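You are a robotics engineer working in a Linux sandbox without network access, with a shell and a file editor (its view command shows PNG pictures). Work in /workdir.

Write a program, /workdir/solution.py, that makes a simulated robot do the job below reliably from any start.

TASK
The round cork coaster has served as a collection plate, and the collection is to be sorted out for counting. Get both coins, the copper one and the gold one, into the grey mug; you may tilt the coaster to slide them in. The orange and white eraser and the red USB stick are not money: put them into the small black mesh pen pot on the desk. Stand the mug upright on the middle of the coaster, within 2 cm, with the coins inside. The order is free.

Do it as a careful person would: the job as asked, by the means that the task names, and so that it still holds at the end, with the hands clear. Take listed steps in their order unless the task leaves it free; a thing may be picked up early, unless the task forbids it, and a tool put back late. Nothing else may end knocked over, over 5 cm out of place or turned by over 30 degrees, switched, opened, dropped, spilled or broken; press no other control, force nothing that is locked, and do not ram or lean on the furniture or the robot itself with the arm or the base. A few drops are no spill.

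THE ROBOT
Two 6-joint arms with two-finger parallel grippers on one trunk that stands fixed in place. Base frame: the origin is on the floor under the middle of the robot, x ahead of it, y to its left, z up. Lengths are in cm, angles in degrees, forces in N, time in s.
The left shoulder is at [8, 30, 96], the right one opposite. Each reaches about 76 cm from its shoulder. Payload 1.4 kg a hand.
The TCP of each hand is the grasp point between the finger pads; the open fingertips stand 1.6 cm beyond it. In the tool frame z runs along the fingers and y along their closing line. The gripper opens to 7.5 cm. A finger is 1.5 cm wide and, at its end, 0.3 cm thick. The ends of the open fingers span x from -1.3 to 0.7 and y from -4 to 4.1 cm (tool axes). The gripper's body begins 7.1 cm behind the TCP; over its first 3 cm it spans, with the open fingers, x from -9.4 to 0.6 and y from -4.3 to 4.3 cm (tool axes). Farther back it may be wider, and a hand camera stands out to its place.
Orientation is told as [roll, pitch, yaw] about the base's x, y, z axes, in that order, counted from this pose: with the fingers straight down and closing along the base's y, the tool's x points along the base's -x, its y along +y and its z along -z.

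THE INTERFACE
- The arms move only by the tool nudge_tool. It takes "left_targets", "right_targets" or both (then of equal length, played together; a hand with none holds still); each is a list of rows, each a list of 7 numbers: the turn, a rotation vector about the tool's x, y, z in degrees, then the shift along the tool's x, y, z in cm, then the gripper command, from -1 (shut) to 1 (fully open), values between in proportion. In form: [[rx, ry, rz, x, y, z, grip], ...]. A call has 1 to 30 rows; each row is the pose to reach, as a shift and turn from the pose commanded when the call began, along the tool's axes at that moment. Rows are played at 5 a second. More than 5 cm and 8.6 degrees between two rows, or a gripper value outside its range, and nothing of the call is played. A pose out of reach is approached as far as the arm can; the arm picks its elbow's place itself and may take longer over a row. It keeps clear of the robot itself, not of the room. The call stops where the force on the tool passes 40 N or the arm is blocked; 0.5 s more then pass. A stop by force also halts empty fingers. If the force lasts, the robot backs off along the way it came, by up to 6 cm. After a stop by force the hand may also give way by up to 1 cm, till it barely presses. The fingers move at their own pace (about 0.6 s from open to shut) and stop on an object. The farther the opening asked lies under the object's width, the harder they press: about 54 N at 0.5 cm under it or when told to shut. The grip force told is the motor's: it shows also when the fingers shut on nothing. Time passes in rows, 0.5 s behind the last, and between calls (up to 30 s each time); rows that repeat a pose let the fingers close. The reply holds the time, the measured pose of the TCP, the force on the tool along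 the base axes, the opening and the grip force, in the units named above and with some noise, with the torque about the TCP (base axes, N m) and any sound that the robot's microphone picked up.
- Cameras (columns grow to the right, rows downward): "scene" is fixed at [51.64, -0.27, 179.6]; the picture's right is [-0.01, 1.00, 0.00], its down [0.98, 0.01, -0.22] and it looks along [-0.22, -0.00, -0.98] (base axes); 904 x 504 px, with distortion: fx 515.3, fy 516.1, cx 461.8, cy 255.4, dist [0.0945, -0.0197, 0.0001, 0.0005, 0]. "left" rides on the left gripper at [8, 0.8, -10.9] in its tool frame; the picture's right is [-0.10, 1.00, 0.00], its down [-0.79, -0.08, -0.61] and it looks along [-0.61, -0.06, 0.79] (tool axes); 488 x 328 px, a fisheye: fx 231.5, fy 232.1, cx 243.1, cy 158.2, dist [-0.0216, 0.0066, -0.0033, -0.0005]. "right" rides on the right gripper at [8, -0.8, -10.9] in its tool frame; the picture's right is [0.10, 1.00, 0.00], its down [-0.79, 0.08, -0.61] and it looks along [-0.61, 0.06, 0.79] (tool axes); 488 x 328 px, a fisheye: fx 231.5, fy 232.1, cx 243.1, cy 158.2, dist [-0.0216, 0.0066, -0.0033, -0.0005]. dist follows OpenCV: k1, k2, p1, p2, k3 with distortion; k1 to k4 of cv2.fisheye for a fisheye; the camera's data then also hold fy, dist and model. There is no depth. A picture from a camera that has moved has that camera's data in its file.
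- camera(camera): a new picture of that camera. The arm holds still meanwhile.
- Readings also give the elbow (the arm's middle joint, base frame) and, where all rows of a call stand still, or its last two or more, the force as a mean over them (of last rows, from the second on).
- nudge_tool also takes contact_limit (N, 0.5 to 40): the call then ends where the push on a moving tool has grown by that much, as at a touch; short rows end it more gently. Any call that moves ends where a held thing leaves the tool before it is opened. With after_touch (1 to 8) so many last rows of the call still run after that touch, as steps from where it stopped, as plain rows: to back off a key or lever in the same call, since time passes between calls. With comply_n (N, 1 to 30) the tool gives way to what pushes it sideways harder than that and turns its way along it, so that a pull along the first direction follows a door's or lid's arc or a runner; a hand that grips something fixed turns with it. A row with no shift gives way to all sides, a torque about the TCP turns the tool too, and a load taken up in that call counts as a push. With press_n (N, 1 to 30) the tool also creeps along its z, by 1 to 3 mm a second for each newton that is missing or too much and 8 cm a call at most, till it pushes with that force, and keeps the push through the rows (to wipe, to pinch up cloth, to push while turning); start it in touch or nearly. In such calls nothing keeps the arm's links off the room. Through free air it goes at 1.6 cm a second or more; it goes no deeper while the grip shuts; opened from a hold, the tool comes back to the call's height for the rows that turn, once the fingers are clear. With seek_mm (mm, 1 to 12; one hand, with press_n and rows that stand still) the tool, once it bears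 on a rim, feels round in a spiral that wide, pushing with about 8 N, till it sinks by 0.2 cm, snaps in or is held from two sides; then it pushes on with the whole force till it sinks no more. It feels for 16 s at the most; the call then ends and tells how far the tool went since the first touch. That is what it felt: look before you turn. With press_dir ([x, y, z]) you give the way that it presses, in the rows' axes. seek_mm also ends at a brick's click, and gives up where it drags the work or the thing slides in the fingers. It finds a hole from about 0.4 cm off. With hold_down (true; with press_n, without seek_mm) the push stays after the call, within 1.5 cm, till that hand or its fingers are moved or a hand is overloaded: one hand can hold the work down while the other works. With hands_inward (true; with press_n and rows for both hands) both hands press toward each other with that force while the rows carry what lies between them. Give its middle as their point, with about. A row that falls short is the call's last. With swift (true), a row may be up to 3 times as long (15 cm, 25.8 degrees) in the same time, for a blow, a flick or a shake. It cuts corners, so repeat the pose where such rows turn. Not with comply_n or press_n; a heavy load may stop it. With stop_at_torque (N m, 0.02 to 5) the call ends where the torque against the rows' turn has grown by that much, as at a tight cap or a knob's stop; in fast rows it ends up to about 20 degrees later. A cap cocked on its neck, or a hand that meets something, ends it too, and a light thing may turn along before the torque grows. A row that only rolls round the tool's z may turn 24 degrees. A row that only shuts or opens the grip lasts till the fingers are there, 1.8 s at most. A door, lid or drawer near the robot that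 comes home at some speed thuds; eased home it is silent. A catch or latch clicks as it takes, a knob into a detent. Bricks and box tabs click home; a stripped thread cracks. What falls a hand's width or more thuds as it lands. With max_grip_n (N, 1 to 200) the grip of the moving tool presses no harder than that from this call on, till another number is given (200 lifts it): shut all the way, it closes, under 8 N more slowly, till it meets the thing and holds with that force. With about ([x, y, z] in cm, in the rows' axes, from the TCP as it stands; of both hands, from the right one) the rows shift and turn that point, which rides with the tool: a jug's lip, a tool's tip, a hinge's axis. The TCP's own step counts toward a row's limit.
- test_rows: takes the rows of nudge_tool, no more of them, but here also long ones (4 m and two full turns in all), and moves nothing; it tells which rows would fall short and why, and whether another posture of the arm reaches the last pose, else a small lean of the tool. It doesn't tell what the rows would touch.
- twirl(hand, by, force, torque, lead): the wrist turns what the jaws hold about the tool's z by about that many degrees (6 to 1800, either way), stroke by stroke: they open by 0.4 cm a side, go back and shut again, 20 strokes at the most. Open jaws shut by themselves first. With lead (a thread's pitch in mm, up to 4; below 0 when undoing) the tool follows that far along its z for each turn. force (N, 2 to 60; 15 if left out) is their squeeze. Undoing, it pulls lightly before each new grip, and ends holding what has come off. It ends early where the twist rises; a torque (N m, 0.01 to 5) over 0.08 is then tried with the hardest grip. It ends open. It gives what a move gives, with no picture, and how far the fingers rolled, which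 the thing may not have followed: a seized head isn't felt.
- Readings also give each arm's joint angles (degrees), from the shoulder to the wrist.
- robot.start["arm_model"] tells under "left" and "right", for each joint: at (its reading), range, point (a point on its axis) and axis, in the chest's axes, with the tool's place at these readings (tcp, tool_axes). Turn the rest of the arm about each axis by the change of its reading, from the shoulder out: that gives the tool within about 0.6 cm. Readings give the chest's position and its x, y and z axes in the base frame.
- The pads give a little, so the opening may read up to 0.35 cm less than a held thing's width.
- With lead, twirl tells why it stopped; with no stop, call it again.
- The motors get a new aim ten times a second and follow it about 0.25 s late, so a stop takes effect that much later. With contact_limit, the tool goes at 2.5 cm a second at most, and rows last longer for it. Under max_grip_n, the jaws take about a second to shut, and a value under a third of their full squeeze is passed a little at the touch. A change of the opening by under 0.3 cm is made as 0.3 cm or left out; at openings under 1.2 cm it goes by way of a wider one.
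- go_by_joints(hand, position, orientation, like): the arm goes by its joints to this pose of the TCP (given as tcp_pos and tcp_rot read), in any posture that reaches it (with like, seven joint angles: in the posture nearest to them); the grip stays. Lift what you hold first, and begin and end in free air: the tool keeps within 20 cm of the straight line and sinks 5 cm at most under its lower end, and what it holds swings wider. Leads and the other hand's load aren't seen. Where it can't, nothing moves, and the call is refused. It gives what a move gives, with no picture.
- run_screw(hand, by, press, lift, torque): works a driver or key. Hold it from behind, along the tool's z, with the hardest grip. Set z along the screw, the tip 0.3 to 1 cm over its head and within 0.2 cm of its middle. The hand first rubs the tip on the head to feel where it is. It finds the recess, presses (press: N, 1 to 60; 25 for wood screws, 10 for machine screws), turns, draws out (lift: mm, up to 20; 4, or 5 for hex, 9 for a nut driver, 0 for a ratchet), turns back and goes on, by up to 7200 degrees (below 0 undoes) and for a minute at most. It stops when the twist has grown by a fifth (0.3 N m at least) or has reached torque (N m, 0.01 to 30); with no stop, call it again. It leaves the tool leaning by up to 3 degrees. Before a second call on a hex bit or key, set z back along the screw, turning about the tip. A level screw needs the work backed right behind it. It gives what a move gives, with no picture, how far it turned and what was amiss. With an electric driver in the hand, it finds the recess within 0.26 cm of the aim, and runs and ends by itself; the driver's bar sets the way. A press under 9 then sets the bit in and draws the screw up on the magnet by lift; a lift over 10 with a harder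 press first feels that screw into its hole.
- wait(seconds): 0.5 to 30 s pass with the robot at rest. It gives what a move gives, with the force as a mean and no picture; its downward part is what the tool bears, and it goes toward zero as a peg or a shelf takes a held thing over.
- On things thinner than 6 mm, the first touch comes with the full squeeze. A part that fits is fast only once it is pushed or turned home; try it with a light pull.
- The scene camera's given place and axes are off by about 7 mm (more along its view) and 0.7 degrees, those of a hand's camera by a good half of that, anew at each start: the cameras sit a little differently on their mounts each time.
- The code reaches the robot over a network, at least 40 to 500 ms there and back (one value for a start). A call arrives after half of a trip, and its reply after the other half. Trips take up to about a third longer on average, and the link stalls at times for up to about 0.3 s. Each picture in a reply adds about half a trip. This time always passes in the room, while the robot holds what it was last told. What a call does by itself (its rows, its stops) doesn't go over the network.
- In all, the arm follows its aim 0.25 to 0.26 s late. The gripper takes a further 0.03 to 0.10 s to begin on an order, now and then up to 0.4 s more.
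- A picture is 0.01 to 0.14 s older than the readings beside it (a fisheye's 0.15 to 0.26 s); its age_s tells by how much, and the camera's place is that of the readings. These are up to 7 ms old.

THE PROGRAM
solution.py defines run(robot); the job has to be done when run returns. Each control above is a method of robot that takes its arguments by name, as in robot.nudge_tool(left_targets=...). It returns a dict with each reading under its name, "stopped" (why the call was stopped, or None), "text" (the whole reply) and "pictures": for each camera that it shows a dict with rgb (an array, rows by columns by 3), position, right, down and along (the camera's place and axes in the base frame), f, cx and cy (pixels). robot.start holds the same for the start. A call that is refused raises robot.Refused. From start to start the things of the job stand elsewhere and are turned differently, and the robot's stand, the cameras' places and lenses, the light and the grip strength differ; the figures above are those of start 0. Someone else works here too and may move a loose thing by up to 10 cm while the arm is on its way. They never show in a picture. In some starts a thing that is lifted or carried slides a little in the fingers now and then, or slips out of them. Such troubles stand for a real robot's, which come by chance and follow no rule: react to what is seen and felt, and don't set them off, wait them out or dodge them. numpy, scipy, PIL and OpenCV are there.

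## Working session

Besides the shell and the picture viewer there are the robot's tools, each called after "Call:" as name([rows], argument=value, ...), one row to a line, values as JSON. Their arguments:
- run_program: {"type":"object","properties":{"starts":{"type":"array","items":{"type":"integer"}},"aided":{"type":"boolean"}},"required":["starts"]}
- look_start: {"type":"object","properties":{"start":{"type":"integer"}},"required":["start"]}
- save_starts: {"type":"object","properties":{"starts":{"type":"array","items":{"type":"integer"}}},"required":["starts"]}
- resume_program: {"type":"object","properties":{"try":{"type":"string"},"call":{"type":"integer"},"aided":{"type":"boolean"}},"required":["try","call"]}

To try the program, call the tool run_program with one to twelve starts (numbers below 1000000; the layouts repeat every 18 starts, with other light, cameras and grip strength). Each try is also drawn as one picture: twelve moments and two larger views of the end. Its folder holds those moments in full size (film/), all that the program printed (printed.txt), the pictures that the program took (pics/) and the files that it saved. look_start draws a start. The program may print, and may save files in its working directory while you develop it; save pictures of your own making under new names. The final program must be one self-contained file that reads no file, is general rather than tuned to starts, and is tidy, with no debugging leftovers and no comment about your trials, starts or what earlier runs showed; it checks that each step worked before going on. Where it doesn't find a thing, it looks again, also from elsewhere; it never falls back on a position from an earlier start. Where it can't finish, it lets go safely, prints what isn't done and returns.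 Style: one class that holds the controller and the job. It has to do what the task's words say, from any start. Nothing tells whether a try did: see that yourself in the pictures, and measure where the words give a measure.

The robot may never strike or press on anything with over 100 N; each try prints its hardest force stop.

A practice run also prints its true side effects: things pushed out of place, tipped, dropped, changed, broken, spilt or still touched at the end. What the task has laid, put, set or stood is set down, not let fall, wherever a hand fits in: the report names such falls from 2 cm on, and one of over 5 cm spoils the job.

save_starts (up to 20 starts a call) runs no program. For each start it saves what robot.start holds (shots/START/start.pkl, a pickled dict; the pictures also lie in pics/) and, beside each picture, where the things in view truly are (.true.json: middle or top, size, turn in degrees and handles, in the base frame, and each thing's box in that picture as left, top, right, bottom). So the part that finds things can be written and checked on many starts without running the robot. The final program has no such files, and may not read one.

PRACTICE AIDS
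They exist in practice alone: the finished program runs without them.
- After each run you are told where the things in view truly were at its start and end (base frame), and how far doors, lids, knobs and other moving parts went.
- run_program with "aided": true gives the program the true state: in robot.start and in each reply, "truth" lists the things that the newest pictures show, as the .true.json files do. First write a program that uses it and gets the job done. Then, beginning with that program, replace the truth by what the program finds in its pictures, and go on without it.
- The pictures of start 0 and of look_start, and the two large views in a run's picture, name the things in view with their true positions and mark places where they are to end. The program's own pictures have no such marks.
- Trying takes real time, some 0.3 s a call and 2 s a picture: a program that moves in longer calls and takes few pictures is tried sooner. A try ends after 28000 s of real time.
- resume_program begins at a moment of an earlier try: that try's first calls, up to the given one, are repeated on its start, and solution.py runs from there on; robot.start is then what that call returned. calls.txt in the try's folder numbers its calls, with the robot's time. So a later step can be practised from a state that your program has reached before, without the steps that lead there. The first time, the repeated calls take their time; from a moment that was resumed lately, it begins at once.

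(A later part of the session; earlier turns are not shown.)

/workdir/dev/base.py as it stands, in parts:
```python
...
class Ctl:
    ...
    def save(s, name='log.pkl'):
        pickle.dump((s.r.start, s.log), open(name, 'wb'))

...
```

View /workdir/runs/036_start3006/film.png

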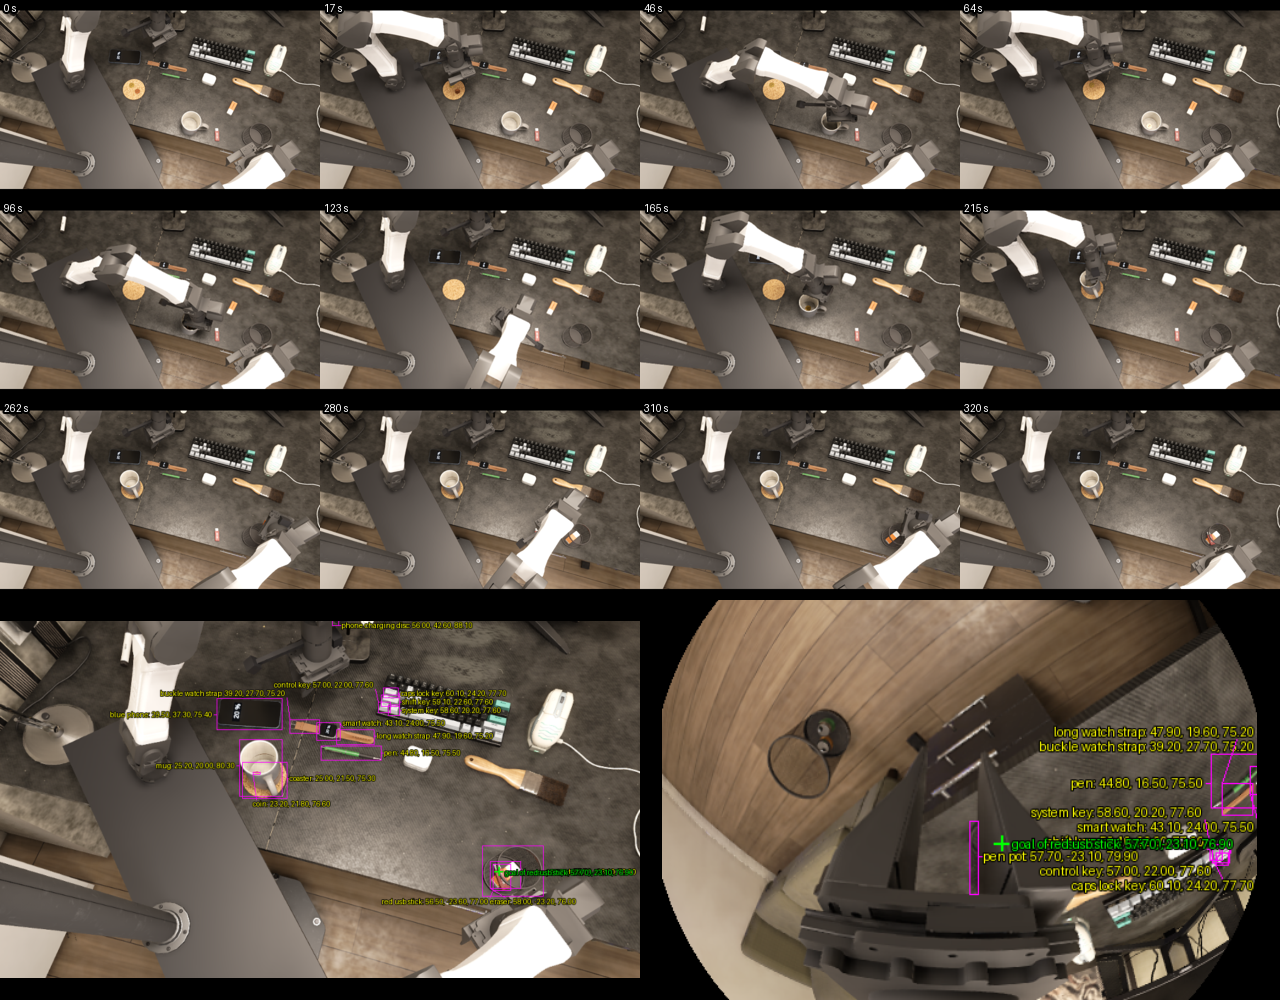

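View /workdir/runs/036_start3015/film.png

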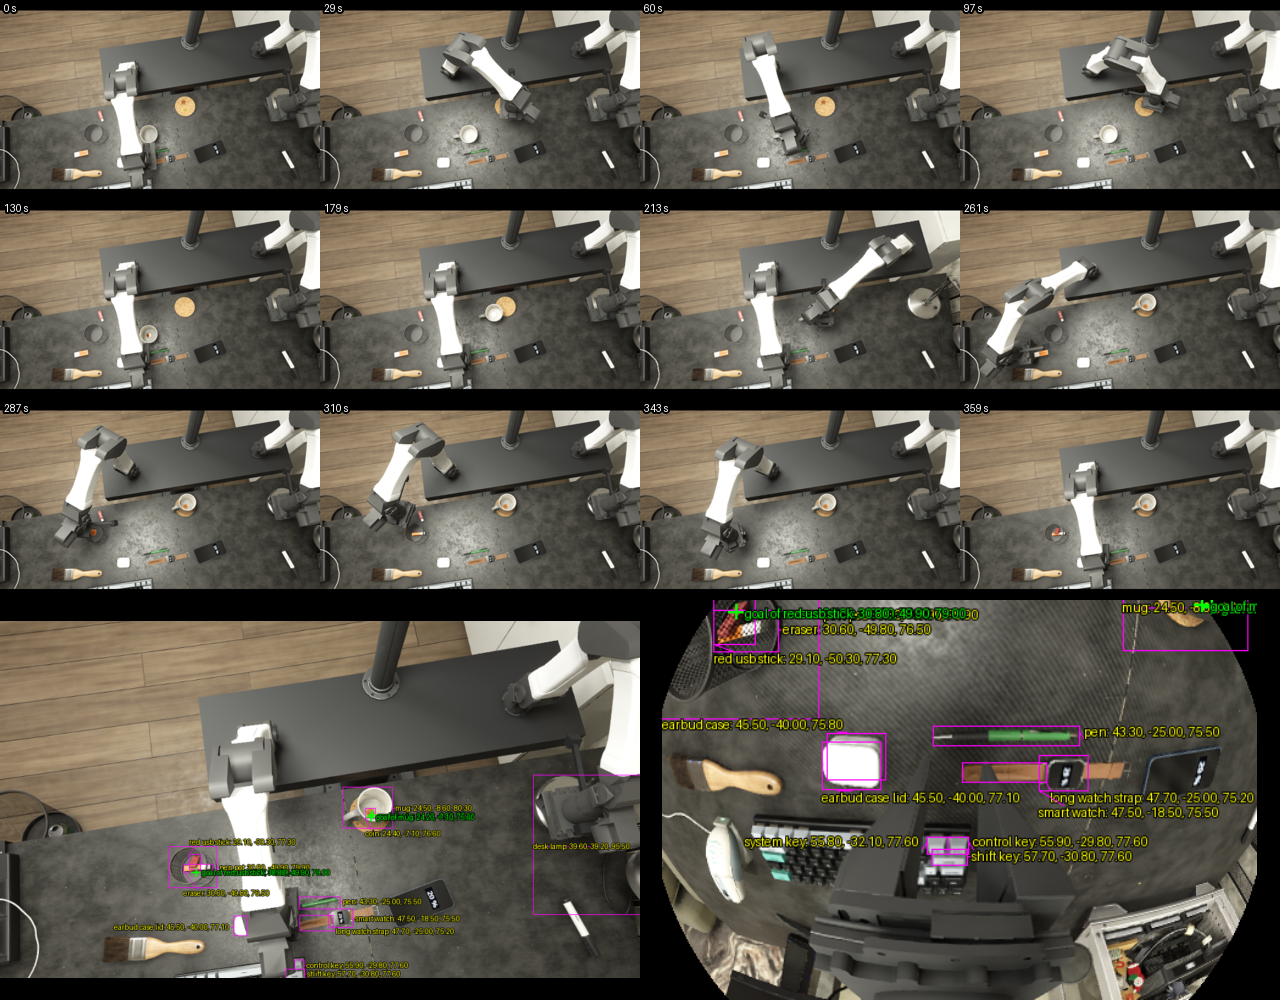

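```bash
cd /workdir && for s in 3006 3015; do echo == $s; ls runs/036_start$s/pics | grep png | tr '\n' ' '; echo; ls runs/036_start$s/film | tr '\n' ' '; echo; done
python3 - <<'E'
from PIL import Image, ImageDraw
import glob,os
for s in (3006,3015):
    fs=[f for f in sorted(glob.glob(f'/workdir/runs/036_start{s}/pics/*.png')) if 'scene' not in f]
    n=len(fs); print(s,n)
    W,H=244,164; cols=8; rows=(n+cols-1)//cols
    im=Image.new('RGB',(W*cols,H*rows))
    for i,f in enumerate(fs):
        t=Image.open(f).convert('RGB').resize((W,H)); ImageDraw.Draw(t).text((2,2),os.path.basename(f),fill=(255,255,0))
        im.paste(t,((i%cols)*W,(i//cols)*H))
    im.save(f'/tmp/sheet_{s}.png')
E
```

```text
== 3006
000_left.png 000_right.png 000_scene.png 001_scene.png 004_right.png 008_right.png 009_scene.png 012_scene.png 015_left.png 019_left.png 020_scene.png 022_left.png 023_scene.png 033_left.png 039_left.png 050_left.png 051_scene.png 063_scene.png 066_left.png 067_scene.png 077_left.png 083_left.png 093_left.png 094_scene.png 106_scene.png 107_scene.png 112_right.png 113_scene.png 141_scene.png 144_left.png 145_scene.png 169_scene.png 172_left.png 173_scene.png 186_left.png 189_left.png 192_left.png 196_left.png 206_scene.png 207_scene.png 210_right.png 211_scene.png 219_right.png 220_scene.png 227_right.png 237_right.png 238_scene.png 248_scene.png 249_scene.png 252_right.png 253_scene.png 262_right.png 263_scene.png 268_right.png 278_right.png 279_scene.png 286_scene.png 287_scene.png 
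00_0s.png 01_17s.png 02_46s.png 03_64s.png 04_96s.png 05_123s.png 06_165s.png 07_215s.png 08_262s.png 09_280s.png 10_310s.png 11_320s.png 
== 3015
000_left.png 000_right.png 000_scene.png 001_scene.png 003_scene.png 009_right.png 013_right.png 014_scene.png 017_scene.png 021_right.png 022_scene.png 033_right.png 039_right.png 049_right.png 050_scene.png 062_scene.png 066_right.png 067_scene.png 079_right.png 085_right.png 095_right.png 096_scene.png 099_right.png 100_scene.png 110_scene.png 111_scene.png 115_right.png 116_scene.png 133_right.png 136_right.png 139_right.png 149_scene.png 152_left.png 156_left.png 157_scene.png 160_left.png 161_scene.png 164_left.png 165_scene.png 168_left.png 169_scene.png 183_left.png 187_left.png 198_scene.png 199_scene.png 202_right.png 203_scene.png 206_right.png 207_scene.png 217_right.png 218_scene.png 223_right.png 232_right.png 233_scene.png 236_right.png 237_scene.png 245_scene.png 246_scene.png 249_right.png 250_scene.png 253_right.png 254_scene.png 263_right.png 264_scene.png 269_right.png 278_right.png 279_scene.png 282_right.png 283_scene.png 291_scene.png 292_scene.png 
00_0s.png 01_29s.png 02_60s.png 03_97s.png 04_130s.png 05_179s.png 06_213s.png 07_261s.png 08_287s.png 09_310s.png 10_343s.png 11_359s.png 
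3006 29
3015 36
```

```bash
cd /workdir && python3 - <<'E'
from PIL import Image, ImageDraw
sel={3006:['066_left','112_right','144_left','172_left','186_left','196_left'],3015:['099_right','115_right','156_left','164_left','168_left','187_left']}
im=Image.new('RGB',(488*3,328*4))
i=0
for s,l in sel.items():
    for n in l:
        t=Image.open(f'runs/036_start{s}/pics/{n}.png').convert('RGB').resize((488,328)); ImageDraw.Draw(t).text((2,2),f'{s} {n}',fill=(255,255,0))
        im.paste(t,((i%3)*488,(i//3)*328)); i+=1
im.save('/tmp/coins_check.png')
E
```

```text
(no output)
```

View /tmp/coins_check.png

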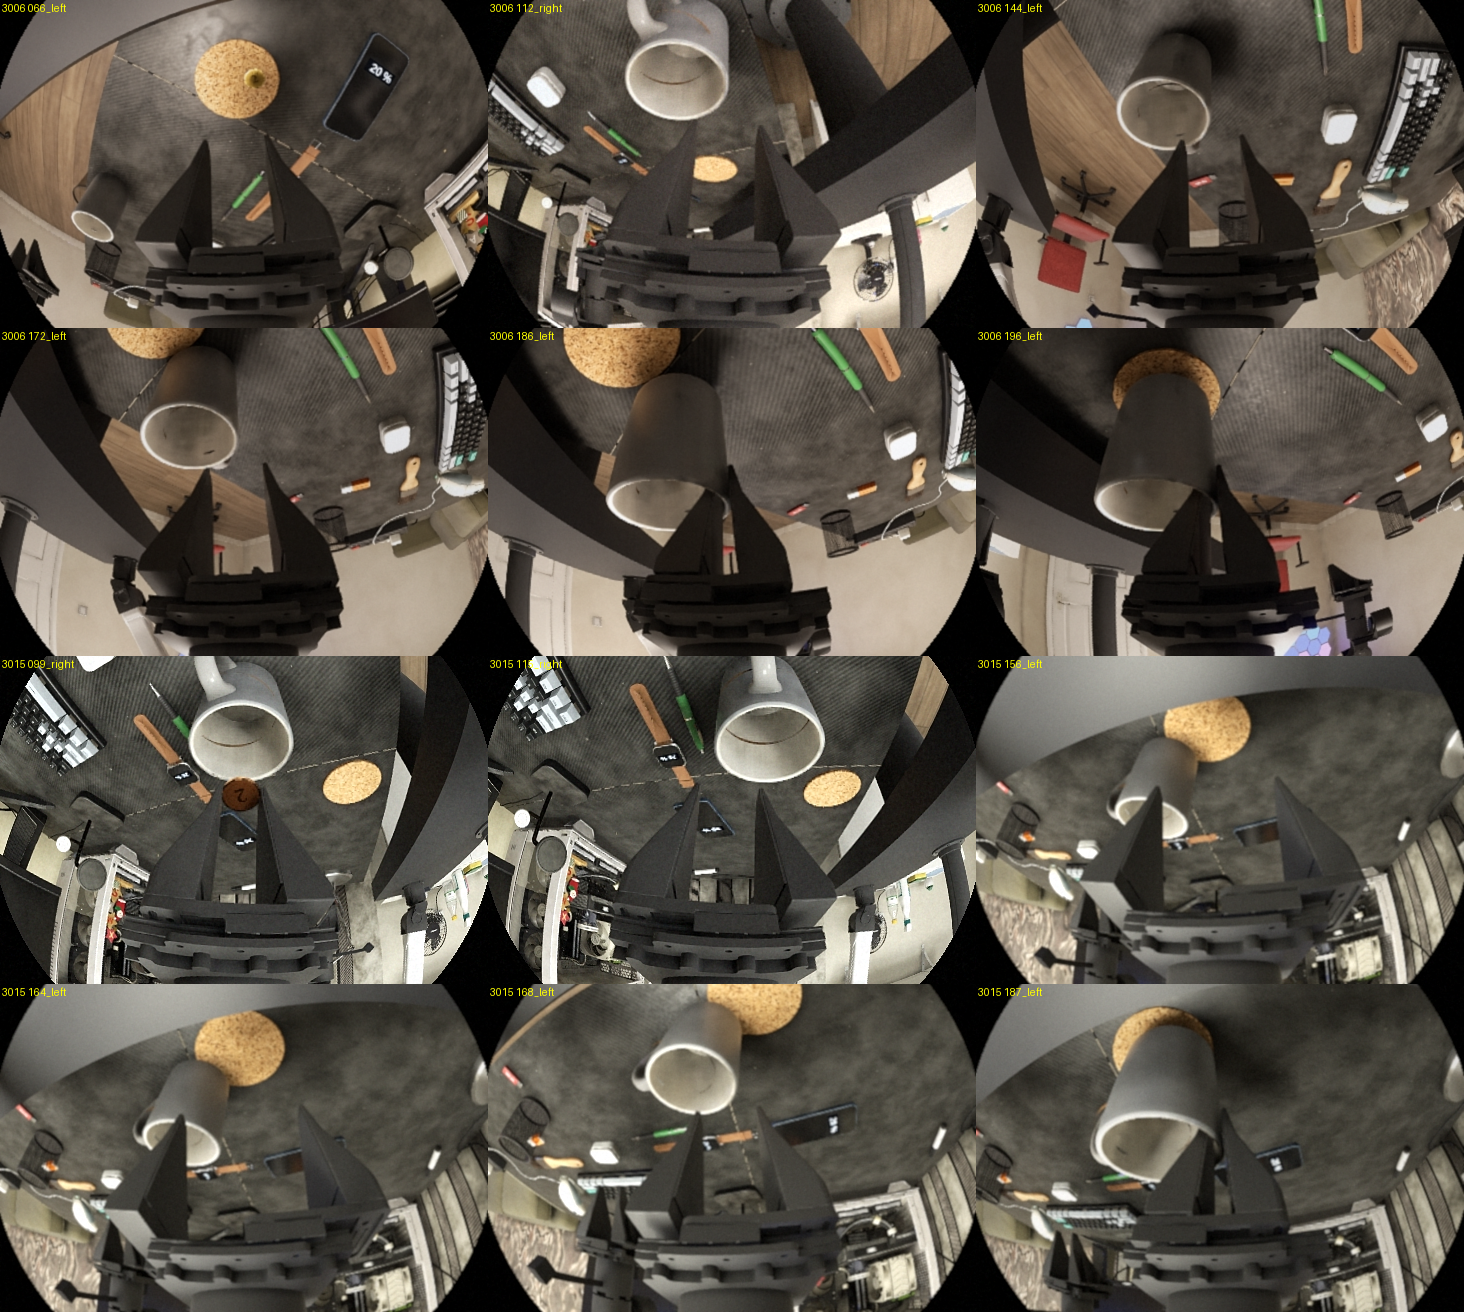

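```bash
cd /workdir && python3 - <<'E'
from PIL import Image, ImageDraw
# crop centres estimated from the film (320 px wide thumbnails of 904 px pictures)
k=904/320
sel={3006:[('063_scene',(191,112)),('106_scene',(191,112)),('107_scene',(191,112)),('141_scene',(191,112)),('169_scene',(155,90)),('287_scene',(131,72))],
     3015:[('062_scene',(148,123)),('110_scene',(148,123)),('111_scene',(148,123)),('149_scene',(174,102)),('198_scene',(187,93)),('292_scene',(187,93))]}
S=400
im=Image.new('RGB',(S*4,S*3)); i=0
for s,l in sel.items():
    for n,(x,y) in l:
        p=Image.open(f'runs/036_start{s}/pics/{n}.png').convert('RGB'); kk=p.width/320
        x*=kk;y*=kk
        t=p.crop((int(x-50),int(y-50),int(x+50),int(y+50))).resize((S,S),Image.LANCZOS); ImageDraw.Draw(t).text((2,2),f'{s} {n}',fill=(255,255,0))
        im.paste(t,((i%4)*S,(i//4)*S)); i+=1
im.save('/tmp/coins_check2.png')
E
```

```text
(no output)
```

View /tmp/coins_check2.png

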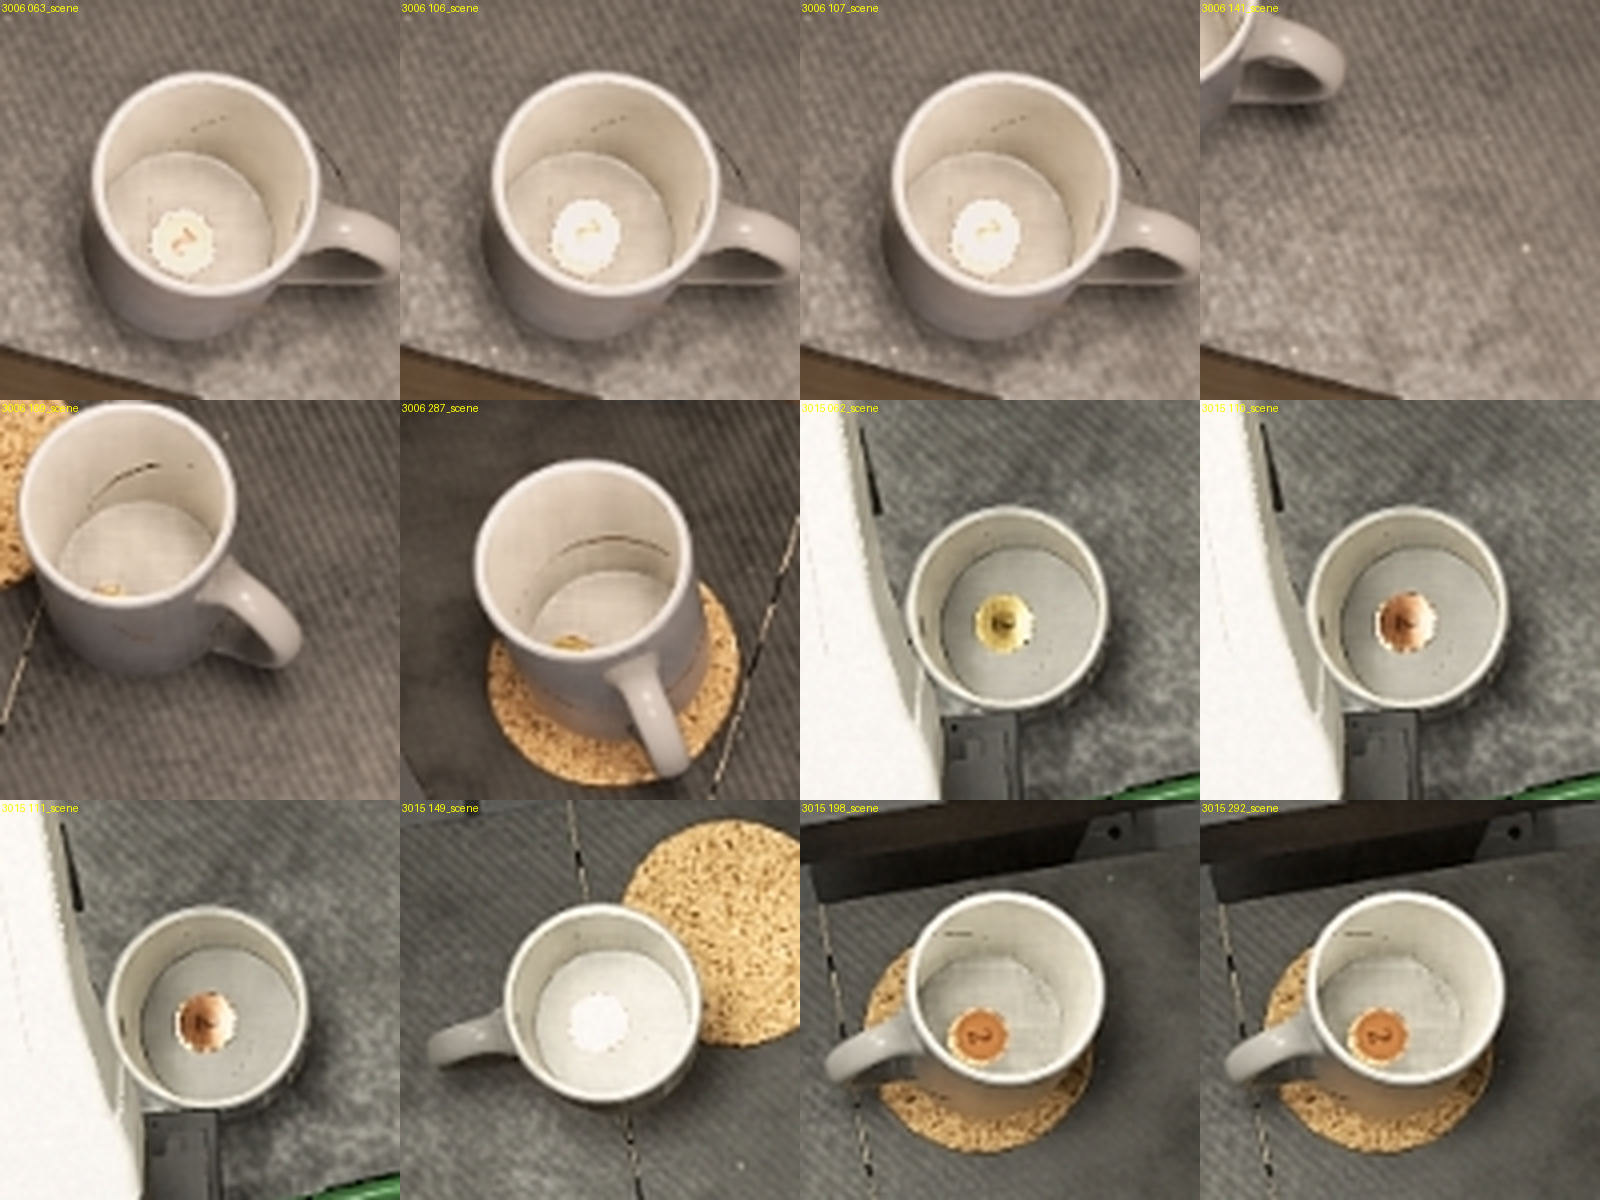

